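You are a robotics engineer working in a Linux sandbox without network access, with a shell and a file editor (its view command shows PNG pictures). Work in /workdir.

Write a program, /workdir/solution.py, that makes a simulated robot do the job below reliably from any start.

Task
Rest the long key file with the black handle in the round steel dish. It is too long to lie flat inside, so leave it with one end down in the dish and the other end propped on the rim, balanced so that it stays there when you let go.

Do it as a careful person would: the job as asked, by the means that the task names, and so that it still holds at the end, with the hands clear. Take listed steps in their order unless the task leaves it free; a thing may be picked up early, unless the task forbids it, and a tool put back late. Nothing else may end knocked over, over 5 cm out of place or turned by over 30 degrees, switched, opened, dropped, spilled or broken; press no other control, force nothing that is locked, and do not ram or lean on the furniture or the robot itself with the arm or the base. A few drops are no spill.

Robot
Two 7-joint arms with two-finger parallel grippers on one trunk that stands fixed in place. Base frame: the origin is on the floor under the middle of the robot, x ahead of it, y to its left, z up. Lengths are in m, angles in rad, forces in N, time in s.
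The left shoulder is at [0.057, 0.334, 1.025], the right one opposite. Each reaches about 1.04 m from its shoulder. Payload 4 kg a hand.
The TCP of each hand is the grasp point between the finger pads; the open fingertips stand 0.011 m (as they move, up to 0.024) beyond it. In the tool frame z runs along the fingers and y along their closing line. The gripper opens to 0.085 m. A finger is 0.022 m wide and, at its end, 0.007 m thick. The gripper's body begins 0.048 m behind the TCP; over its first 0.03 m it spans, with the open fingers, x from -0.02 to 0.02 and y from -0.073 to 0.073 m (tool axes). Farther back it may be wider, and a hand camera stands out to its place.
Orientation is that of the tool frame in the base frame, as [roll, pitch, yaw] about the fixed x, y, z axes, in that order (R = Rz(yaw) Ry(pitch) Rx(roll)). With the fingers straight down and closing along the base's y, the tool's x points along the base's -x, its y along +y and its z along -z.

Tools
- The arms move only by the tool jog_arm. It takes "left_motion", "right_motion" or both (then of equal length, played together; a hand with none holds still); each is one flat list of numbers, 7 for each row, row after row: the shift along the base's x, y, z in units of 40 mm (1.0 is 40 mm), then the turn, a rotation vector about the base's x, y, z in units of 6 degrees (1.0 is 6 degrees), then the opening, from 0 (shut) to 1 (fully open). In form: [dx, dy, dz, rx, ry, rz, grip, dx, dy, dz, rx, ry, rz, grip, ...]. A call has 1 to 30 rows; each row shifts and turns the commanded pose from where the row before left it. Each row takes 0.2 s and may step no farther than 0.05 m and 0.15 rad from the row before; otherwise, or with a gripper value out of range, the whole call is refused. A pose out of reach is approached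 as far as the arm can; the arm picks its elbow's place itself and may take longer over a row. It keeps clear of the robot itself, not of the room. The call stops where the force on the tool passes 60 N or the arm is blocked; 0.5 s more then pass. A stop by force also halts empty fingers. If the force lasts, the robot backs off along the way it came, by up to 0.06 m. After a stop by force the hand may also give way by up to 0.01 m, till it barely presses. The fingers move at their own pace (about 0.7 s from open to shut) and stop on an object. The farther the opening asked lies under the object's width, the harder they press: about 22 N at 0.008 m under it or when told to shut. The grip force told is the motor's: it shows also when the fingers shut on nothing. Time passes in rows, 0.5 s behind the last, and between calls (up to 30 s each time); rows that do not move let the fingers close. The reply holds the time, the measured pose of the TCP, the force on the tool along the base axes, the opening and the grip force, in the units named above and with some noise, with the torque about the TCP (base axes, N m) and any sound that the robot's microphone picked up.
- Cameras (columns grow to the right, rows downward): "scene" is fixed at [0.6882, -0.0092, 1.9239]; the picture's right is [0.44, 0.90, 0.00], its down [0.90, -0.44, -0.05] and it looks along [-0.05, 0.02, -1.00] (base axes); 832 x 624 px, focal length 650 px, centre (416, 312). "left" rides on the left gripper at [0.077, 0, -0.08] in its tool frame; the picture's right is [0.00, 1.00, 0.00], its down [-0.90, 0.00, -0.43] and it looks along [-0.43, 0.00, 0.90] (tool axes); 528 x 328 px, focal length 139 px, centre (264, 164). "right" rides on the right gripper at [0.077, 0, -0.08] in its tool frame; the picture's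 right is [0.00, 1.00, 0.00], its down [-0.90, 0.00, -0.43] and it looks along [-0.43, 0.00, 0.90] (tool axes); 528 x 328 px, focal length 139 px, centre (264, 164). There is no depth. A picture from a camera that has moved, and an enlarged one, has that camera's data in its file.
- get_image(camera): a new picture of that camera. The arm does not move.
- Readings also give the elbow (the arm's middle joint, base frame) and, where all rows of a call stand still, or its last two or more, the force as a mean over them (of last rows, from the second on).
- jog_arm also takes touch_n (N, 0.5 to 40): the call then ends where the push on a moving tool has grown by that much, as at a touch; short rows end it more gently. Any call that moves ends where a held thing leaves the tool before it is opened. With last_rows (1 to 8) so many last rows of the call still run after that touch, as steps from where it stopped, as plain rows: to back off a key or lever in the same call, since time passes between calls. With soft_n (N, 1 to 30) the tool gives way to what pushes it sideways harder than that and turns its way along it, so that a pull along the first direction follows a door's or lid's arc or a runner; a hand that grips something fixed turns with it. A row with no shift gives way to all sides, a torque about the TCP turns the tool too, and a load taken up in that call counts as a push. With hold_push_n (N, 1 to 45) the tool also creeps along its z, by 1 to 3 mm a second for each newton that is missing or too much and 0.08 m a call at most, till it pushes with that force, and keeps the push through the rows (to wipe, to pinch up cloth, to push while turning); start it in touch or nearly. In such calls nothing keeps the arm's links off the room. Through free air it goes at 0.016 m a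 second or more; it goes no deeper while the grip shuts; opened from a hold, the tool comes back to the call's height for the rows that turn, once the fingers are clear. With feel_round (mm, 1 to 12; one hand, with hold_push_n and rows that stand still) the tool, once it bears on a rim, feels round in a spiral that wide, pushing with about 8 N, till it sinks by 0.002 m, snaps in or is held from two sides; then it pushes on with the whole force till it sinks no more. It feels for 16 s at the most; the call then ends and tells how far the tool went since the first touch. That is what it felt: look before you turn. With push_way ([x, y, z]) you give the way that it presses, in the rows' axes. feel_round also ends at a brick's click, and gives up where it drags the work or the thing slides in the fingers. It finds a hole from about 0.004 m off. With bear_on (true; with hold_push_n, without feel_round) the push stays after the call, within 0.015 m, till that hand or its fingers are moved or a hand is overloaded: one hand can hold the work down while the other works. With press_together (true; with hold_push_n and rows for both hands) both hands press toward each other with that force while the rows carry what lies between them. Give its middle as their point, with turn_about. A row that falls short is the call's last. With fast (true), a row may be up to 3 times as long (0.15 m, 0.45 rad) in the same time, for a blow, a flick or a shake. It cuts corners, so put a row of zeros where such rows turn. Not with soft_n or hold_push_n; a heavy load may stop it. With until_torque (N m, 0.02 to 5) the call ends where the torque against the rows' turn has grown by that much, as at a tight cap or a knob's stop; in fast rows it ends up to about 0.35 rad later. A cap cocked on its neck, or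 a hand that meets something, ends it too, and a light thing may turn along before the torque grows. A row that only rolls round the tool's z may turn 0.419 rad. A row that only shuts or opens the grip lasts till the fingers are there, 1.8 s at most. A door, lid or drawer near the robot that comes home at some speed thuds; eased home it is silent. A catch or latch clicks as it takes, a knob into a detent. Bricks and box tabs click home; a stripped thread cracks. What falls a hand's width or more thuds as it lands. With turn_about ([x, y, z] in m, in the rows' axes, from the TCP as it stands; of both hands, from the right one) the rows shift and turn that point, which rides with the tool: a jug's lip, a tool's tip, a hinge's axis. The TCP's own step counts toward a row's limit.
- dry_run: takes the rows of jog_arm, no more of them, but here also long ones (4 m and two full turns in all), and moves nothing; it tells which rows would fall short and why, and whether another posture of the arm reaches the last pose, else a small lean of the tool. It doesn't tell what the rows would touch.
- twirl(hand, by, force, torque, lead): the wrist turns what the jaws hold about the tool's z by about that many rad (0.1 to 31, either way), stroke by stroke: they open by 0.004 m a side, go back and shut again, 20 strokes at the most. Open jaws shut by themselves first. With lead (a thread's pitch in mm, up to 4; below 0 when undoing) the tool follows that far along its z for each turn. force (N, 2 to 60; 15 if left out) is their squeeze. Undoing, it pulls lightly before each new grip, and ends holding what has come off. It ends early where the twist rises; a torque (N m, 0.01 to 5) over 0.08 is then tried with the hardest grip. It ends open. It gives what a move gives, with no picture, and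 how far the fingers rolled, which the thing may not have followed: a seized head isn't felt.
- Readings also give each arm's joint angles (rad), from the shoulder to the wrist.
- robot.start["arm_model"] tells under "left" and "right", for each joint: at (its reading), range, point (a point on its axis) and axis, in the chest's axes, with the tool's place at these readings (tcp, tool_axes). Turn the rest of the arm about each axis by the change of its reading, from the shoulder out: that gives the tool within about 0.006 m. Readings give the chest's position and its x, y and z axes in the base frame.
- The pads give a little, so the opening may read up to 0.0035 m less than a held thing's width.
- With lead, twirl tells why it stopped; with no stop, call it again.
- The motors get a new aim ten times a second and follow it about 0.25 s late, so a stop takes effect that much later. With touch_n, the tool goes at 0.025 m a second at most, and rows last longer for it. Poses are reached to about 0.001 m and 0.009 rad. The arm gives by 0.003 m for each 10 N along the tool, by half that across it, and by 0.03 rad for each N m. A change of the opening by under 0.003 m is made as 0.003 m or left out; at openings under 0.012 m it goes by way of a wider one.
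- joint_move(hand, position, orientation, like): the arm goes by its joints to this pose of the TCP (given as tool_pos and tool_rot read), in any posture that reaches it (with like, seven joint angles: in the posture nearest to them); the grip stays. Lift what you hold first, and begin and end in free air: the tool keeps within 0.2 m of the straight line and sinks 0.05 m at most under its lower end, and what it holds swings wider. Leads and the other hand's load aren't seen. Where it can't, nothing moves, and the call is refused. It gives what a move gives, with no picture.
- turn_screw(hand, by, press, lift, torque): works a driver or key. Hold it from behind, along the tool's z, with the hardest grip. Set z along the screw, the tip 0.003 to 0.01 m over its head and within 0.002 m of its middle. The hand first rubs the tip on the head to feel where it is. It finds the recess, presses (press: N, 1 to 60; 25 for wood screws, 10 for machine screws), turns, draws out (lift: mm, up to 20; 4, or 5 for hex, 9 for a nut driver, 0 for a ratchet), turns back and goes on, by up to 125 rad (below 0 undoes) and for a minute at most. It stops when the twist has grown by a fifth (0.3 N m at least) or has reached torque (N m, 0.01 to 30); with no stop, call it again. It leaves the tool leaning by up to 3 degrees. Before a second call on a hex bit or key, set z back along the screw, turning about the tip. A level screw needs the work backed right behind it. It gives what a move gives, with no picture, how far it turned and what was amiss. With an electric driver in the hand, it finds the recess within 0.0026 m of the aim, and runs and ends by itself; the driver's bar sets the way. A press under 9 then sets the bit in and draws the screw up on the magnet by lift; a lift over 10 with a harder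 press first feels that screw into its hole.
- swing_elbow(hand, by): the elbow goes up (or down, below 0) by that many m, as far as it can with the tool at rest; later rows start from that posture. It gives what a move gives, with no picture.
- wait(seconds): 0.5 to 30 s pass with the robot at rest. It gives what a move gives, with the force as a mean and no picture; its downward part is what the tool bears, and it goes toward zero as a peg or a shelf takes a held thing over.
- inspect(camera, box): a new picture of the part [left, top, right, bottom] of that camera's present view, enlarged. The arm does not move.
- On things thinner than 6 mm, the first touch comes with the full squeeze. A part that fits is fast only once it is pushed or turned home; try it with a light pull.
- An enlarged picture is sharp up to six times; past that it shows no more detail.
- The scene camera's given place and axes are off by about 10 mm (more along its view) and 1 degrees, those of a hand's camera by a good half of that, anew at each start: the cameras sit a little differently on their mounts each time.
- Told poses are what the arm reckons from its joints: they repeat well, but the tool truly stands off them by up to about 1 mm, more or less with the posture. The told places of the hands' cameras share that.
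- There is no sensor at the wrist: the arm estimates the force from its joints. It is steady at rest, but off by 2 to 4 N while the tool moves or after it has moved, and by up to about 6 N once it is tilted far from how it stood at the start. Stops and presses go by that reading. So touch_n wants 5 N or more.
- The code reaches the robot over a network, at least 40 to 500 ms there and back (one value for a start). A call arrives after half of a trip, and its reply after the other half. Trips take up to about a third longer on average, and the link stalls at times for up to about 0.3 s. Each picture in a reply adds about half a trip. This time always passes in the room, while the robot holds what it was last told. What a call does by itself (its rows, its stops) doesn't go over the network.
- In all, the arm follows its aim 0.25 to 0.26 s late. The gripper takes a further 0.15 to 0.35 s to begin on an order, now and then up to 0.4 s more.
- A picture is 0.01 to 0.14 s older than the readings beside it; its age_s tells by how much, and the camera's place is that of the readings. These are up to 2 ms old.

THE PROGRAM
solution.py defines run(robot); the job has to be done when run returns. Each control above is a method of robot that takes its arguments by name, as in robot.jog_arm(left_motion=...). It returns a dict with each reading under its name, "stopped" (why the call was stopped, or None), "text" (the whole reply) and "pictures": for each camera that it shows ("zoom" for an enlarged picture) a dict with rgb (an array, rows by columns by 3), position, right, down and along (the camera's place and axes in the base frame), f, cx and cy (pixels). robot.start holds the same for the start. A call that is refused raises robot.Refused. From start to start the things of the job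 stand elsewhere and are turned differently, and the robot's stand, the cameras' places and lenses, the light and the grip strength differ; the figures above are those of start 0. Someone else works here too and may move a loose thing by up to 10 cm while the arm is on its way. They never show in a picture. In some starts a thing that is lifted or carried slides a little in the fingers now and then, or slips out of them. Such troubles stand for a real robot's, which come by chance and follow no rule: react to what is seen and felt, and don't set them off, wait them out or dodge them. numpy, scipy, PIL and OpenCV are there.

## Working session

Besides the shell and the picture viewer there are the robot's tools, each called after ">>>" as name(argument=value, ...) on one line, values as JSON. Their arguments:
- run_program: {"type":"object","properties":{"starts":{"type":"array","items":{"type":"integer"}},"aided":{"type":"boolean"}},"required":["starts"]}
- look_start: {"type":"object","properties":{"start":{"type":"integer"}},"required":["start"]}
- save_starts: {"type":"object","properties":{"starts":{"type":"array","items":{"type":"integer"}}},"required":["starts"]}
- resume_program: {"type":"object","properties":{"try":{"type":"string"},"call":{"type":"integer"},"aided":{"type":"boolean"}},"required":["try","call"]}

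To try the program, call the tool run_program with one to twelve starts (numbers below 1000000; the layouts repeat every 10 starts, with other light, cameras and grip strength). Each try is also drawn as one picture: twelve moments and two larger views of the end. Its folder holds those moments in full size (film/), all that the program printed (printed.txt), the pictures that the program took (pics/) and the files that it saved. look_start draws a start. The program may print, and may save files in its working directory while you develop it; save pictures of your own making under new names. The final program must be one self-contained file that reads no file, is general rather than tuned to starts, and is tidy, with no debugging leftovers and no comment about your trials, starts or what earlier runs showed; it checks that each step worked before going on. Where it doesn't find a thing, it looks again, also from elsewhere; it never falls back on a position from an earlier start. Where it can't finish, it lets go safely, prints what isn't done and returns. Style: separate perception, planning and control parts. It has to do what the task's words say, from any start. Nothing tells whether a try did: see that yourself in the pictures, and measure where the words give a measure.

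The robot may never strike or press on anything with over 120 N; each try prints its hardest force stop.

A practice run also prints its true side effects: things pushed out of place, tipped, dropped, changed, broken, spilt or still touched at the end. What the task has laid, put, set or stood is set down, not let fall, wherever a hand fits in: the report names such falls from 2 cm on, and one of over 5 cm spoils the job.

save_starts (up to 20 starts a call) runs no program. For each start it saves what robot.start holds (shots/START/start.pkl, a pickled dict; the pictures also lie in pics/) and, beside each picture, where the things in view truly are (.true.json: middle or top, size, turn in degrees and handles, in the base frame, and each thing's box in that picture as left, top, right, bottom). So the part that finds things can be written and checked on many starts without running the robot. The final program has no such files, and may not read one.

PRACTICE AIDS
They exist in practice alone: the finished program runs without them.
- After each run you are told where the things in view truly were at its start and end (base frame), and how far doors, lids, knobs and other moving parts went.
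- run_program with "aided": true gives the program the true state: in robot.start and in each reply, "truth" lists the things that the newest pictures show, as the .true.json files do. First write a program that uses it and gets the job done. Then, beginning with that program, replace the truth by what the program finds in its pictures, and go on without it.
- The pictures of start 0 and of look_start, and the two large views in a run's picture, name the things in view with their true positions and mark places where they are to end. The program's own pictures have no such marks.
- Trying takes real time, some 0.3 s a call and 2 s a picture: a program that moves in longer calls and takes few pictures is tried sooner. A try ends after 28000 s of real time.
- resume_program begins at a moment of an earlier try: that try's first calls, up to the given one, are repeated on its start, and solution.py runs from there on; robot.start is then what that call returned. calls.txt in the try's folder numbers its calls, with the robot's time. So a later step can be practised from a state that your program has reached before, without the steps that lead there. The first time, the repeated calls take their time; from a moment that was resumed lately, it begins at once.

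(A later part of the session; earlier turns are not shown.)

>>> run_program(starts=[21,22,23,28,29,31,38,20], aided=true)

```text
start 21: the program ran to its end; ended at 171 s after 70 calls; force stops 0; side effects: none; picture: runs/011_start21/film.png
truly, at the start (base frame, m): key file middle [0.624, 0.425, 0.857], turned 103.0 degrees; steel parts dish middle [0.739, 0.002, 0.871], turned 5.0 degrees
truly, at the end (base frame, m): key file middle [0.791, 0.003, 0.89], turned 0.0 degrees; steel parts dish middle [0.739, 0.002, 0.871], turned 5.0 degrees
truly, parts that move: main bench cells drawer slides from 0 (shut) to 320 (open) mm: 0 at the start, 0 to 0 on the way, 0 at the end; rekeyable cylinder plug turns from 0 (shut) to 90 (open) degrees: 0 at the start, 0 to 0 on the way, 0 at the end; rekey set button slides from 0 (shut) to 3 (open) mm: -0 at the start, -0 to -0 on the way, -0 at the end; tweezers arm turns from 0 (shut) to 3 (open) degrees: -0 at the start, -0 to -0 on the way, -0 at the end; main bench car blanks drawer slides from 0 (shut) to 320 (open) mm: 0 at the start, 0 to 0 on the way, 0 at the end; main bench picks drawer slides from 0 (shut) to 320 (open) mm: 0 at the start, 0 to 0 on the way, 0 at the end
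Setback: the file has slipped out of the fingers.
Setback: the file has slipped out of the fingers.
Done: the file rests with its handle in the dish and its blade on the rim.

start 22: the program ran to its end; ended at 148 s after 69 calls; force stops 0; side effects: bench dish was pushed out of place; picture: runs/011_start22/film.png
truly, at the start (base frame, m): key file middle [0.661, 0.112, 0.857], turned 6.0 degrees; steel parts dish middle [0.705, -0.307, 0.871], turned 49.0 degrees
truly, at the end (base frame, m): key file middle [0.727, -0.378, 0.891], turned -23.0 degrees; steel parts dish middle [0.676, -0.357, 0.871], turned 54.0 degrees
truly, parts that move: main bench cells drawer slides from 0 (shut) to 320 (open) mm: 0 at the start, 0 to 0 on the way, 0 at the end; main bench picks drawer slides from 0 (shut) to 320 (open) mm: 0 at the start, 0 to 0 on the way, 0 at the end; ignition plug turns from 0 (shut) to 90 (open) degrees: 0 at the start, 0 to 0 on the way, 0 at the end
Setback: the file has slipped out of the fingers.
Setback: the file has slipped out of the fingers.
Done: the file rests with its handle in the dish and its blade on the rim.

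start 23: the program ran to its end; ended at 156 s after 69 calls; force stops 0; side effects: none; picture: runs/011_start23/film.png
truly, at the start (base frame, m): key file middle [0.63, 0.253, 0.857], turned 107.0 degrees; steel parts dish middle [0.672, -0.127, 0.871], turned 110.0 degrees
truly, at the end (base frame, m): key file middle [0.723, -0.134, 0.89], turned -7.0 degrees; steel parts dish middle [0.672, -0.127, 0.871], turned 109.0 degrees
truly, parts that move: main bench cells drawer slides from 0 (shut) to 320 (open) mm: 0 at the start, 0 to 0 on the way, 0 at the end; main bench picks drawer slides from 0 (shut) to 320 (open) mm: 0 at the start, 0 to 0 on the way, 0 at the end; rekeyable cylinder plug turns from 0 (shut) to 90 (open) degrees: 0 at the start, 0 to 0 on the way, 0 at the end; rekey set button slides from 0 (shut) to 3 (open) mm: -0 at the start, -0 to -0 on the way, -0 at the end; practice cylinder plug turns from 0 (shut) to 90 (open) degrees: 0 at the start, 0 to 0 on the way, 0 at the end
Setback: the file has slipped out of the fingers.
Setback: the file has slipped out of the fingers.
Done: the file rests with its handle in the dish and its blade on the rim.

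start 28: the program ran to its end; ended at 261 s after 101 calls; force stops 0; side effects: none; picture: runs/011_start28/film.png
truly, at the start (base frame, m): key file middle [0.559, 0.116, 0.857], turned 102.0 degrees; steel parts dish middle [0.776, -0.148, 0.871], turned 26.0 degrees
truly, at the end (base frame, m): key file middle [0.817, -0.178, 0.894], turned -38.0 degrees; steel parts dish middle [0.776, -0.148, 0.871], turned 26.0 degrees
truly, parts that move: main bench picks drawer slides from 0 (shut) to 320 (open) mm: 0 at the start, 0 to 0 on the way, 0 at the end; main bench cells drawer slides from 0 (shut) to 320 (open) mm: 0 at the start, 0 to 0 on the way, 0 at the end; practice cylinder plug turns from 0 (shut) to 90 (open) degrees: 0 at the start, 0 to 0 on the way, 0 at the end; rekey set button slides from 0 (shut) to 3 (open) mm: -0 at the start, -0 to -0 on the way, -0 at the end; ignition plug turns from 0 (shut) to 90 (open) degrees: 0 at the start, 0 to 0 on the way, 0 at the end
Setback: the file has slipped out of the fingers.
Setback: the file has slipped out of the fingers.
Setback: the fingers met something above the file.
Setback: the fingers met something above the file.
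Done: the file rests with its handle in the dish and its blade on the rim.

start 29: the program ran to its end; ended at 341 s after 150 calls; force stops 0; side effects: none; picture: runs/011_start29/film.png
truly, at the start (base frame, m): key file middle [0.723, 0.175, 0.857], turned 42.0 degrees; steel parts dish middle [0.691, -0.142, 0.871], turned -62.0 degrees
truly, at the end (base frame, m): key file middle [0.802, -0.193, 0.859], turned 32.0 degrees; steel parts dish middle [0.704, -0.162, 0.871], turned -48.0 degrees
truly, parts that move: main bench cells drawer slides from 0 (shut) to 320 (open) mm: 0 at the start, 0 to 0 on the way, 0 at the end; main bench picks drawer slides from 0 (shut) to 320 (open) mm: 0 at the start, 0 to 0 on the way, 0 at the end; ignition plug turns from 0 (shut) to 90 (open) degrees: 0 at the start, 0 to 0 on the way, 0 at the end
Setback: the file has slipped out of the fingers.
Setback: the file has slipped out of the fingers.
Setback: the fingers met something above the file.
Setback: the fingers met something above the file.
Setback: the hand camera does not find the file.
Setback: the file or the dish is out of reach.
Setback: the fingers met something above the file.
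Setback: the fingers met something above the file.
Setback: the fingers met something above the file.
Not done: the file does not rest in the dish; the fingers met something above the file.

start 31: the program ran to its end; ended at 153 s after 71 calls; force stops 0; side effects: none; picture: runs/011_start31/film.png
truly, at the start (base frame, m): key file middle [0.624, 0.425, 0.857], turned 103.0 degrees; steel parts dish middle [0.739, 0.002, 0.871], turned 5.0 degrees
truly, at the end (base frame, m): key file middle [0.786, 0.022, 0.894], turned 23.0 degrees; steel parts dish middle [0.739, 0.002, 0.871], turned 5.0 degrees
truly, parts that move: main bench cells drawer slides from 0 (shut) to 320 (open) mm: 0 at the start, 0 to 0 on the way, 0 at the end; tweezers arm turns from 0 (shut) to 3 (open) degrees: -0 at the start, -0 to -0 on the way, -0 at the end; main bench car blanks drawer slides from 0 (shut) to 320 (open) mm: 0 at the start, 0 to 0 on the way, 0 at the end; main bench picks drawer slides from 0 (shut) to 320 (open) mm: 0 at the start, 0 to 0 on the way, 0 at the end; ignition plug turns from 0 (shut) to 90 (open) degrees: 0 at the start, 0 to 0 on the way, 0 at the end; practice cylinder plug turns from 0 (shut) to 90 (open) degrees: 0 at the start, 0 to 0 on the way, 0 at the end; rekey set button slides from 0 (shut) to 3 (open) mm: -0 at the start, -0 to -0 on the way, -0 at the end
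Setback: the file has slipped out of the fingers.
Setback: the file has slipped out of the fingers.
Done: the file rests with its handle in the dish and its blade on the rim.

start 38: the program ran to its end; ended at 151 s after 71 calls; force stops 0; side effects: none; picture: runs/011_start38/film.png
truly, at the start (base frame, m): key file middle [0.559, 0.116, 0.857], turned 102.0 degrees; steel parts dish middle [0.776, -0.148, 0.871], turned 26.0 degrees; door key middle [0.769, 0.169, 0.851], turned -90.0 degrees; plug follower middle [0.759, 0.03, 0.856], turned -84.0 degrees
truly, at the end (base frame, m): key file middle [0.777, -0.101, 0.891], turned 15.0 degrees; steel parts dish middle [0.726, -0.115, 0.871], turned 27.0 degrees
truly, parts that move: main bench picks drawer slides from 0 (shut) to 320 (open) mm: 0 at the start, 0 to 0 on the way, 0 at the end; main bench cells drawer slides from 0 (shut) to 320 (open) mm: 0 at the start, 0 to 0 on the way, 0 at the end
Setback: the file has slipped out of the fingers.
Setback: the file has slipped out of the fingers.
Done: the file rests with its handle in the dish and its blade on the rim.

start 20: the program ran to its end; ended at 230 s after 99 calls; force stops 0; side effects: none; picture: runs/011_start20/film.png
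truly, at the start (base frame, m): key file middle [0.734, 0.301, 0.857], turned 92.0 degrees; steel parts dish middle [0.846, -0.142, 0.871], turned -50.0 degrees
truly, at the end (base frame, m): key file middle [0.888, -0.111, 0.89], turned 36.0 degrees; steel parts dish middle [0.846, -0.141, 0.871], turned -49.0 degrees
truly, parts that move: main bench cells drawer slides from 0 (shut) to 320 (open) mm: 0 at the start, 0 to 0 on the way, 0 at the end; tweezers arm turns from 0 (shut) to 3 (open) degrees: -0 at the start, -0 to -0 on the way, -0 at the end; rekey set button slides from 0 (shut) to 3 (open) mm: -0 at the start, -0 to -0 on the way, -0 at the end; main bench picks drawer slides from 0 (shut) to 320 (open) mm: 0 at the start, 0 to 0 on the way, 0 at the end; practice cylinder plug turns from 0 (shut) to 90 (open) degrees: 0 at the start, 0 to 0 on the way, 0 at the end; ignition plug turns from 0 (shut) to 90 (open) degrees: 0 at the start, 0 to 0 on the way, 0 at the end
Setback: the file has slipped out of the fingers.
Setback: the file has slipped out of the fingers.
Done: the file rests with its handle in the dish and its blade on the rim.
```

```bash
cd /workdir && ls . parts dev runs | head -120 && wc -l parts/*.py && cat parts/1_head.py
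```

```text
.:
__pycache__
build.sh
dev
parts
pics
runs
shots
solution.py
start0
tmp

dev:
L.py
P.py
ba.py
ba2.py
common.py
inject.py
sheet.py
summ.py
t_far.py
t_hand.py
t_mask.py
t_plan.py
t_reg.py
t_replay.py
t_rim.py
t_scene.py
trace.py

parts:
1_head.py
2_perception.py
3_planning.py
4_control.py
5_job.py

runs:
002_start10
003_start3
004_start9
007_start20
007_start21
007_start22
007_start23
007_start25
007_start26
007_start27
007_start28
007_start29
007_start54
008_start4
008_start9
009_start0
009_start1
009_start2
009_start3
009_start5
009_start6
009_start7
009_start8
010_start10
010_start11
010_start12
010_start13
010_start14
010_start15
010_start16
010_start17
010_start18
010_start19
010_start54
010_start7
011_start20
011_start21
011_start22
011_start23
011_start28
011_start29
011_start31
011_start38
  154 parts/1_head.py
  393 parts/2_perception.py
  212 parts/3_planning.py
  127 parts/4_control.py
  245 parts/5_job.py
 1131 total
"""Rest the key file in the steel dish: handle down on the floor, blade on the rim.

The handle is the heavy end, so this way round the file's weight bears inside the dish.

Poses are 4x4 matrices in the base frame. The file's own frame lies at its balance
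point in the handle, with x toward the tip and z across the flat of the blade. The
dish's own frame lies in the middle of its foot.
"""

import itertools
from contextlib import suppress
from dataclasses import dataclass, field

import cv2
import numpy as np
from numpy.linalg import inv, norm
from scipy import ndimage
from scipy.spatial.transform import Rotation

# ----------------------------------------------------------------------------
# Shapes (m)
# ----------------------------------------------------------------------------

BUTT_X, SHOULDER_X, TAPER_X, TIP_X = -0.065, 0.025, 0.135, 0.160
FILE_LENGTH = TIP_X - BUTT_X
HANDLE_WIDTH, HANDLE_HEIGHT, HANDLE_ROUNDING = 0.018, 0.015, 0.006
BLADE_WIDTH, TIP_WIDTH, BLADE_THICKNESS = 0.012, 0.004, 0.003

RIM_RADIUS, RIM_HEIGHT = 0.075, 0.0415
FLOOR_RADIUS, FLOOR_HEIGHT = 0.063, 0.014

FULL_OPENING = 0.085
PAD_HALF_WIDTH, PAD_THICKNESS = 0.011, 0.007
OPEN_FINGERTIP, SHUT_FINGERTIP, PALM_Z = 0.011, 0.024, -0.048

USUAL_BENCH_HEIGHT = 0.85   # only sets the scale of a search; heights are measured

UP = np.array([0.0, 0.0, 1.0])
IDENTITY = np.eye(4)


# ----------------------------------------------------------------------------
# Geometry
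# ----------------------------------------------------------------------------

def frame(position, rotation=IDENTITY[:3, :3]):
    """Pose(s) from position(s) and rotation matrices."""
    position = np.asarray(position, float)
    pose = np.zeros(np.broadcast_shapes(position.shape[:-1], rotation.shape[:-2]) + (4, 4))
    pose[..., :3, :3] = rotation
    pose[..., :3, 3] = position
    pose[..., 3, 3] = 1.0
    return pose


def attitude(heading, pitch=0.0, roll=0.0):
    """Rotation(s) whose x axis points along heading and rises by pitch."""
    angles = np.stack(np.broadcast_arrays(heading, np.negative(pitch), roll), axis=-1)
    matrices = Rotation.from_euler("ZYX", angles.reshape(-1, 3)).as_matrix()
    return matrices.reshape(angles.shape[:-1] + (3, 3))


def place_of(pose):
    return pose[..., :3, 3]


def heading_of(pose):
    return np.arctan2(pose[..., 1, 0], pose[..., 0, 0])


def pitch_of(pose):
    return np.arcsin(np.clip(pose[..., 2, 0], -1.0, 1.0))


def bearing(vector):
    return np.arctan2(vector[..., 1], vector[..., 0])


def wrap(angle):
    return (angle + np.pi) % (2 * np.pi) - np.pi


def apply(pose, points):
    """A list of points given in pose(s), expressed in the parent frame."""
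    return np.asarray(points) @ np.swapaxes(pose[..., :3, :3], -1, -2) + pose[..., None, :3, 3]


def raised(pose, height):
    return frame(height * UP) @ pose


def ring(radius, height, count=72):
    angles = np.linspace(0, 2 * np.pi, count, endpoint=False)
    return np.column_stack([radius * np.cos(angles), radius * np.sin(angles), np.full(count, height)])


def unrolled(pose):
    """The pose with its y axis made level."""
    return frame(place_of(pose), attitude(heading_of(pose), pitch_of(pose)))


def file_axis(pose, count=2):
    """Points along the file from its butt to its tip."""
    return apply(pose, np.outer(np.linspace(BUTT_X, TIP_X, count), [1.0, 0.0, 0.0]))


def file_between(butt, tip):
    """Pose of an unrolled file laid through two points and centred between them."""
    direction = (tip - butt) / norm(tip - butt)
    origin = (butt + tip) / 2 - direction * (BUTT_X + TIP_X) / 2
    return frame(origin, attitude(bearing(direction), np.arcsin(direction[2])))


def underside(file, stations):
    """How far the file's underside lies below its axis at these places along it."""
    flat = abs(file[2, 2]) > abs(file[2, 1])
    handle, blade = (HANDLE_HEIGHT, BLADE_THICKNESS) if flat else (HANDLE_WIDTH, BLADE_WIDTH)
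    return np.where(np.less(stations, SHOULDER_X), handle, blade) / 2


def from_middle(dish, points):
    """Level distance of points from the middle of the dish."""
    return norm(points[..., :2] - dish[:2, 3], axis=-1)


def ground_under(points, dish, margin=0.0):
    """Height of the dish's floor, its rim or the bench under points; margin broadens the rim."""
    beyond_rim = from_middle(dish, points) - RIM_RADIUS
    return dish[2, 3] + np.select([beyond_rim < -0.003 - 1.5 * margin, beyond_rim < margin],
                                  [FLOOR_HEIGHT, RIM_HEIGHT], 0.0)


def settled(file, dish):
    """The pose in which the file comes to rest on whatever lies straight under it."""
    stations = np.linspace(BUTT_X + HANDLE_ROUNDING, TIP_X, 120)
    points = apply(file, np.outer(stations, [1.0, 0.0, 0.0]))
    least = ground_under(points, dish) + underside(file, stations)
    pitches = np.radians(np.arange(-40, 40.1, 0.25))
    heights = np.max(least - np.outer(np.sin(pitches), stations), axis=1)
    rest = frame([*file[:2, 3], heights.min()], attitude(heading_of(file), pitches[heights.argmin()]))
    return rest @ inv(unrolled(file)) @ file


def fingertip(opening):
    """How far the fingertips stand beyond the TCP."""
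    return SHUT_FINGERTIP - (SHUT_FINGERTIP - OPEN_FINGERTIP) * (opening / FULL_OPENING) ** 2.5


def finger_back(opening, z):
    """How far the outside of a finger and its linkage stands from the tool's axis at z."""
    behind = fingertip(opening) - z
    return np.minimum(opening / 2 + np.interp(behind, [0, 0.025, 0.04, 0.085], [PAD_THICKNESS, 0.012, 0.031, 0.056]), 0.075)
```

```bash
cd /workdir && cat parts/2_perception.py
```

```text
# ----------------------------------------------------------------------------
# Perception
# ----------------------------------------------------------------------------

CELL = 0.002
GRID = np.stack(np.meshgrid(np.arange(0.30, 1.20, CELL), np.arange(-0.85, 0.85, CELL),
                            indexing="ij"), axis=-1)


def disc(diameter):
    cells = int(diameter / CELL) | 1
    return cv2.getStructuringElement(cv2.MORPH_ELLIPSE, (cells, cells))


def sample(image, pixels):
    return cv2.remap(image, pixels.astype(np.float32), None, cv2.INTER_LINEAR,
                     borderMode=cv2.BORDER_REPLICATE)


class View:
    """A picture with its camera. Wood is warm and light; steel and plastic are neutral."""

    def __init__(self, picture, mount_error=IDENTITY):
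        axes = np.column_stack([picture["right"], picture["down"], picture["along"]])
        self.pose = frame(picture["position"], Rotation.from_matrix(axes).as_matrix()) @ mount_error
        self.focal = picture["f"]
        self.centre = np.array([picture["cx"], picture["cy"]]) - 0.5
        self.size = np.array(picture["rgb"].shape[1::-1])
        red, green, blue = cv2.split(np.log(picture["rgb"].astype(np.float32) + 12))
        self.warmth = red - blue
        self.greenness = green - (red + blue) / 2
        self.woodiness = np.minimum(self.warmth, np.percentile(self.warmth, 90))
        self.lightness = self.woodiness + 0.6 * np.maximum(red, blue)

    def project(self, points):
        local = (points - place_of(self.pose)) @ self.pose[:3, :3]
        return self.centre + self.focal * local[..., :2] / np.maximum(local[..., 2:], 0.01)

    def shows(self, points):
        pixels = self.project(points)
        return np.all((pixels > 1) & (pixels < self.size - 2), axis=-1)

    def at_height(self, point, height):
        """Slide a point along its line of sight to the given height."""
        eye = place_of(self.pose)
        return eye + (point - eye) * (height - eye[2]) / (point[2] - eye[2])

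    def from_above(self, image, height):
        """The image laid out on the level grid at this height, and which cells are in sight."""
        cells = np.dstack([GRID, np.full(GRID.shape[:2], height)])
        return sample(image, self.project(cells)), self.shows(cells)

    def box_around(self, points, margin=1.25):
        """A part of the picture, of the picture's shape, that holds the points."""
        pixels = np.clip(self.project(points), 0, self.size)
        low, high = pixels.min(axis=0), pixels.max(axis=0)
        extent = self.size * np.clip(margin * np.max((high - low) / self.size), 1 / 5, 1)
        corner = np.clip((low + high - extent) / 2, 0, self.size - extent)
        return [int(value) for value in (*corner, *(corner + extent))]


class HandView(View):
    """The view of a hand camera, part of which its own gripper hides."""

    def __init__(self, picture, mount_error, camera_in_tool, opening):
        super().__init__(picture, mount_error)
        self.eye = place_of(camera_in_tool @ mount_error)
        self.tool = self.pose @ inv(camera_in_tool @ mount_error)
        self.opening = opening

    def shows(self, points):
        rays = (points - place_of(self.pose)) @ self.tool[:3, :3]
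        visible = super().shows(points)
        for face in np.linspace(-PAD_HALF_WIDTH, PAD_HALF_WIDTH, 4):
            share = (self.eye[0] - face) / np.maximum(-rays[..., 0], 1e-6)
            y, z = np.abs(self.eye[1] + share * rays[..., 1]), self.eye[2] + share * rays[..., 2]
            within = (z < fingertip(self.opening)) & (y < finger_back(self.opening, z))
            between = (z > PALM_Z) & (y < self.opening / 2)
            visible &= (share > 1) | ~within | between
        return visible


def file_solids():
    signs = np.array(list(itertools.product((-1, 1), repeat=3)))
    octant = np.array([d for d in itertools.product(range(4), repeat=3) if sum(d) == 3], float)
    octant /= norm(octant, axis=1, keepdims=True)
    core = np.array([SHOULDER_X - BUTT_X, HANDLE_WIDTH, HANDLE_HEIGHT]) / 2 - HANDLE_ROUNDING
    handle = (signs[:, None] * (core + HANDLE_ROUNDING * octant)).reshape(-1, 3)
    handle[:, 0] += (SHOULDER_X + BUTT_X) / 2
    sections = (SHOULDER_X, BLADE_WIDTH), (TAPER_X, BLADE_WIDTH), (TIP_X, TIP_WIDTH)
    blade = np.array([[x, y * width / 2, z * BLADE_THICKNESS / 2]
                      for x, width in sections for y in (-1, 1) for z in (-1, 1)])
    return handle, blade


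FILE_SOLIDS = file_solids()
RIM = ring(RIM_RADIUS, RIM_HEIGHT)
DISH_SOLID = np.vstack([RIM, ring(FLOOR_RADIUS, 0.0)])


def silhouette(view, pose, solid):
    """Closed line round a convex solid, clockwise in the picture."""
    pixels = view.project(apply(pose, solid)).astype(np.float32)
    corners = cv2.convexHull(pixels, returnPoints=False)[:, 0]
    return solid[np.append(corners, corners[0])]


def file_outline(view, pose):
    return view.lightness, [silhouette(view, pose, solid) for solid in FILE_SOLIDS]


def dish_outline(view, pose):
    return view.woodiness, [silhouette(view, pose, RIM)]


def pad_edges():
    """Edges of the open finger pads that a hand camera sees against the background."""
    right = np.array([[-0.0111, 0.043, -0.021], [-0.0111, 0.043, 0.008], [-0.008, 0.043, 0.0108],
                      [0.007, 0.043, 0.0108], [0.0091, 0.0435, 0.0097], [0.0091, 0.048, 0.0097],
                      [0.0113, 0.0491, 0.008], [0.0113, 0.0491, 0.002]])
    return [right, right[::-1] * [1, -1, 1]]


def outline_samples(view, pose, lines, spacing=3.0):
    """Evenly spread model points on the lines, with their outward normals in the picture."""
    points, normals = [], []
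    for line in lines:
        steps = np.diff(view.project(apply(pose, line)), axis=0)
        lengths = norm(steps, axis=1) + 1e-9
        ends = np.cumsum(lengths)
        stations = np.arange(0, ends[-1], max(spacing, ends[-1] / 400))
        index = np.searchsorted(ends, stations)
        rest = ((ends[index] - stations) / lengths[index])[:, None]
        points.append(line[index] * rest + line[index + 1] * (1 - rest))
        normals.append(steps[index, ::-1] * [1, -1] / lengths[index, None])
    return np.vstack(points), np.vstack(normals)


def edge_offsets(image, pixels, normals, reach):
    """Distance along each normal to the steepest rise within reach, and whether it is an edge."""
    offsets = np.arange(-reach - 2, reach + 2.25, 0.5)
    rays = pixels[:, None] + offsets[:, None] * normals[:, None]
    tangents = (normals[:, ::-1] * [1, -1])[:, None]
    profiles = np.mean([sample(image, rays + side * tangents) for side in (-1.5, 0, 1.5)], axis=0)
    slopes = 2 * ndimage.gaussian_filter1d(profiles, 2.0, axis=1, order=1)[:, 4:-4]
    best = slopes.argmax(axis=1)
    inner = np.clip(best, 1, slopes.shape[1] - 2)
    before, peak, after = (slopes[np.arange(len(best)), inner + k] for k in (-1, 0, 1))
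    fine = 0.25 * (after - before) / np.maximum(2 * peak - before - after, 1e-6)
    return offsets[inner + 4] + np.clip(fine, -0.5, 0.5), (best == inner) & (peak > 0.025)


@dataclass(order=True)
class Fit:
    pose: np.ndarray = field(compare=False)
    support: float   # share of the visible outline that lies on edges of the picture


def fit_outline(view, outline, guess, spread, first_reach=0.010):
    """Move a model from guess until its outline lies on the picture's edges.

    spread is how far the guess may be off along (m) and about (rad) its own axes.
    A seventh unknown takes up the even swelling of an outline by blur, in pixels.
    """
    stiffness = np.diag(1 / np.square([*spread, 0.3]))
    scale = view.focal / max(apply(inv(view.pose), [place_of(guess)])[0, 2], 0.1)
    change, pose = np.zeros(7), guess
    for shrink in (1, 1, 0.6, 0.6, 0.35, 0.2, 0.1, 0.1):
        reach = max(first_reach * shrink * scale, 3.0)
        image, lines = outline(view, pose)
        points, normals = outline_samples(view, pose, lines)
        pixels = view.project(apply(pose, points))
        offsets, found = edge_offsets(image, pixels, normals, reach)
        visible = view.shows(apply(pose, points))
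        found &= visible
        offsets -= change[6]

        slopes = np.column_stack([
            np.sum((view.project(apply(pose, points + step)) - pixels) * normals, axis=1) / 1e-5
            for step in 1e-5 * np.eye(3)])
        jacobian = np.column_stack([slopes, np.cross(points, slopes), np.ones(len(points))])
        weighted = jacobian.T * found / ((reach / 3) ** 2 + offsets ** 2)
        change += np.linalg.solve(weighted @ jacobian + stiffness,
                                  weighted @ offsets - stiffness @ change)
        pose = guess @ frame(change[:3], Rotation.from_rotvec(change[3:6]).as_matrix())
    return Fit(pose, np.sum(found & (np.abs(offsets) < 1.0)) / max(visible.sum(), 0.6 * len(points)))


def best_pose(fits, least_support):
    return max([Fit(None, least_support), *fits]).pose


def peaks(score, least, count=3):
    """Cells of the highest separate peaks of a score over the grid."""
    score = score.copy()
    for _ in range(count):
        cell = np.unravel_index(score.argmax(), score.shape)
        if score[cell] < least:
            return
        yield cell
        score[norm(GRID - GRID[cell], axis=2) < 0.06] = -np.inf


def bar_kernel(angle):
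    """Responds to a dark line as long as the file with nothing dark beside or beyond it."""
    span = np.arange(-75, 76) * CELL
    along = np.abs(span[:, None] * np.cos(angle) + span * np.sin(angle))
    across = np.abs(span * np.cos(angle) - span[:, None] * np.sin(angle))
    half = FILE_LENGTH / 2
    bar = (along < half) & (across < 0.003)
    beside = (along < half) & (np.abs(across - 0.024) < 0.003)
    beyond = (np.abs(along - half - 0.02) < 0.014) & (across < 0.003)
    return (bar / bar.sum() - beside / beside.sum() - 0.4 * beyond / beyond.sum()).astype(np.float32)


def file_candidates(view, bench):
    """Pairs of end points of dark bars that could be the file."""
    height = bench + HANDLE_HEIGHT / 2
    lightness, visible = view.from_above(view.lightness, height)
    dark = cv2.morphologyEx(lightness, cv2.MORPH_BLACKHAT, disc(0.04))
    dark = np.clip(dark / 0.25 - 0.6, 0, 1) * visible
    angles = np.radians(np.arange(0, 180, 3))
    score, turn = np.full(dark.shape, -1.0, np.float32), np.zeros(dark.shape)
    for angle in angles:
        response = cv2.filter2D(dark, -1, bar_kernel(angle), borderType=cv2.BORDER_CONSTANT)
        turn[response > score] = angle
        score = np.maximum(score, response)
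    for cell in peaks(score, 0.4):
        half = attitude(turn[cell])[:, 0] * FILE_LENGTH / 2
        yield np.append(GRID[cell], height) + np.array([-half, half])


def dish_candidates(view, bench):
    """Poses of circles of the rim's size with steel inside and wood outside."""
    woodiness, visible = view.from_above(view.woodiness, bench + RIM_HEIGHT)
    slope = np.array(np.gradient(cv2.GaussianBlur(woodiness, (0, 0), 1.5)))
    slope *= visible / np.maximum(norm(slope, axis=0), 0.04)
    spokes = np.mgrid[-42:43, -42:43] * CELL
    rim = np.abs(norm(spokes, axis=0) - RIM_RADIUS) < CELL
    kernels = (spokes * rim / (RIM_RADIUS * rim.sum())).astype(np.float32)
    score = sum(cv2.filter2D(slope[k], -1, kernels[k]) for k in (0, 1))
    for cell in peaks(score, 0.25):
        yield frame(np.append(GRID[cell], bench))


def seen_at_rest(view, file, dish):
    """A file at rest whose ends lie on the same lines of sight as this one's."""
    ends, roll = file_axis(file), inv(unrolled(file)) @ file
    for _ in range(3):
        heights = file_axis(settled(file, dish))[:, 2]
        file = file_between(*map(view.at_height, ends, heights)) @ roll
    return file


def file_guesses(view, dish):
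    """Poses for each dark bar: either way round, flat or on edge, and near the dish propped up."""
    for ends in file_candidates(view, dish[2, 3]):
        lifts = [(0.0, 0.0)]
        if from_middle(dish, np.linspace(*ends)).min() < 2 * RIM_RADIUS:
            lifts += [(0.04, 0.04), (0.014, 0.055), (0.055, 0.014), (0.0, 0.08), (0.08, 0.0)]
        for pair, lift, roll in itertools.product((ends, ends[::-1]), lifts, (0.0, np.pi / 2)):
            file = file_between(*map(view.at_height, pair, pair[:, 2] + lift))
            yield seen_at_rest(view, file @ frame([0, 0, 0], attitude(0, 0, roll)), dish)


def find_file(view, dish, expected=None):
    """Pose of the file lying on the bench or the dish, or None."""
    def fit(guess):
        return fit_outline(view, file_outline, guess, [0.02, 0.02, 0.007, 0.01, 0.01, 0.2])

    guesses = [] if expected is None else [expected]
    for guess in file_guesses(view, dish):
        if not any(np.allclose(guess, other, atol=0.01) for other in guesses):
            guesses.append(guess)
    if not guesses:
        return None
    best = max(map(fit, guesses))
    if best.support < 0.9:   # the sides may match while the ends don't
        best = max(best, *(fit(seen_at_rest(view, best.pose @ frame([slide, 0, 0]), dish))
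                           for slide in np.linspace(-0.1, 0.1, 15)))
    return best_pose([best], 0.68)


def find_held_file(view, expected):
    """Pose of the file between shut fingers, where it can only have slid and pivoted, or None."""
    upright = unrolled(expected)
    roll = inv(upright) @ expected

    def outline(view, pose):
        image, lines = file_outline(view, pose @ roll)
        return image, [apply(roll, line) for line in lines]

    spread = [0.02, 0.002, 0.002, 0.01, 0.2, 0.02]
    guesses = [upright @ frame([slide, 0, 0], attitude(0, pivot))
               for slide in (0, -0.012, 0.012) for pivot in (0, -0.2, 0.2, -0.45, 0.45)]
    pose = best_pose((fit_outline(view, outline, guess, spread, 0.007) for guess in guesses), 0.45)
    return None if pose is None else pose @ roll


def find_dish(view, bench, expected=None):
    """Pose of the dish standing on the bench, or None."""
    guesses = list(dish_candidates(view, bench)) + ([] if expected is None else [expected])
    spread = [0.02, 0.02, 0.01, 1e-4, 1e-4, 1e-4]
    pose = best_pose((fit_outline(view, dish_outline, guess, spread) for guess in guesses), 0.42)
    return None if pose is None else frame(view.at_height(place_of(pose), bench))


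def fit_mount(view, camera_in_tool):
    """How a hand camera really sits, as a pose in its told frame, from where it sees the pads."""
    edges = [apply(inv(camera_in_tool), line) for line in pad_edges()]
    spread = [0.006, 0.006, 0.008, 0.008, 0.008, 0.008]
    shifts = itertools.product((0, -0.007, 0.007), (0, -0.007, 0.007), (0, -0.01, 0.01))
    fit = max(fit_outline(view, lambda *_: (view.lightness, edges), view.pose @ frame(shift),
                          spread, 0.006) for shift in shifts)
    return Fit(inv(fit.pose) @ view.pose, fit.support)


def signed_distance(region):
    """Distance of each cell from the region; below zero inside it."""
    def to_nearest(cells):
        return np.minimum(cv2.distanceTransform((~cells).astype(np.uint8), cv2.DIST_L2, 5) * CELL, 1.0)
    return to_nearest(region) - to_nearest(~region)


def opened(region, diameter):
    """The parts of a region that a disc fits into."""
    return cv2.morphologyEx(region.astype(np.uint8), cv2.MORPH_OPEN, disc(diameter)) > 0


def cell_of(points):
    """Grid cells of points as (column, row)."""
    cells = np.rint((points[..., :2] - GRID[0, 0]) / CELL).astype(np.int32)
    return np.clip(cells, 0, np.array(GRID.shape[:2]) - 1)[..., ::-1]


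def bench_pattern(view, bench):
    """The fine light and dark marks on the bench, from above."""
    colours, visible = view.from_above(np.dstack([view.warmth, view.lightness]), bench)
    detail = cv2.GaussianBlur(colours, (0, 0), 1) - cv2.GaussianBlur(colours, (0, 0), 3)
    return np.clip(detail / 0.006, -1, 1) * (signed_distance(~visible) > 0.015)[..., None]


class BenchMap:
    """Distances to the bench's edge and to what stands on it, besides the file and the dish.

    One picture shows no heights, so whatever is broad counts as tall.
    """

    def __init__(self, view, file, dish):
        bench = dish[2, 3]
        colours = cv2.GaussianBlur(np.dstack([view.warmth, view.greenness]), (0, 0), 1)
        colours, visible = view.from_above(colours, bench)
        known = np.zeros(visible.shape, np.uint8)
        for pose, solid in zip((file, file, dish), (*FILE_SOLIDS, DISH_SOLID)):
            covered = np.array([view.at_height(point, bench) for point in apply(pose, solid)])
            cv2.fillConvexPoly(known, cv2.convexHull(cell_of(covered)), 1)
        from_known = signed_distance(known > 0)
        known = from_known < 0.005

        beside_known = np.argsort(from_known[visible & ~known])[:8000]
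        wood_colour = np.median(colours[visible & ~known][beside_known], axis=0)
        wood = visible & (norm((colours - wood_colour) / [0.2, 0.08], axis=2) < 1)
        labels, _ = ndimage.label(opened(wood | known, 0.02))
        top = np.argwhere(labels == np.bincount(labels[labels > 0]).argmax())[:, ::-1]
        top = cv2.fillConvexPoly(np.zeros(wood.shape, np.uint8), cv2.convexHull(top), 1)
        to_edge = signed_distance(top == 0)

        things = opened((to_edge > 0.008) & visible & ~known & ~opened(wood, 0.009), 0.005)
        labels, _ = ndimage.label(things)
        areas = np.bincount(labels.ravel())[labels] * CELL ** 2
        cut_off = np.isin(labels, labels[signed_distance(~visible) < 0.015])
        tall = things & (areas > np.where(cut_off, 0.0008, 0.003))

        self.distances = {"edge": to_edge, "things": signed_distance(things), "tall": signed_distance(tall)}
        self.pattern = bench_pattern(view, bench) * (from_known > 0.02)[..., None]
        self.shift = np.zeros(3)

    def distance(self, to, points):
        columns, rows = np.moveaxis(cell_of(points - self.shift), -1, 0)
        return self.distances[to][rows, columns]

    def align_with(self, view, bench):
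        """Shift the map onto what a more exact camera sees. Returns by how much."""
        reach = int(0.09 / CELL)
        match = cv2.matchTemplate(bench_pattern(view, bench), self.pattern[reach:-reach, reach:-reach],
                                  cv2.TM_CCORR)
        match -= cv2.GaussianBlur(match, (0, 0), 8)
        before = self.shift
        if match.max() > 6 * match.std():
            self.shift = np.append(np.subtract(np.unravel_index(match.argmax(), match.shape), reach) * CELL, 0)
        return self.shift - before
```

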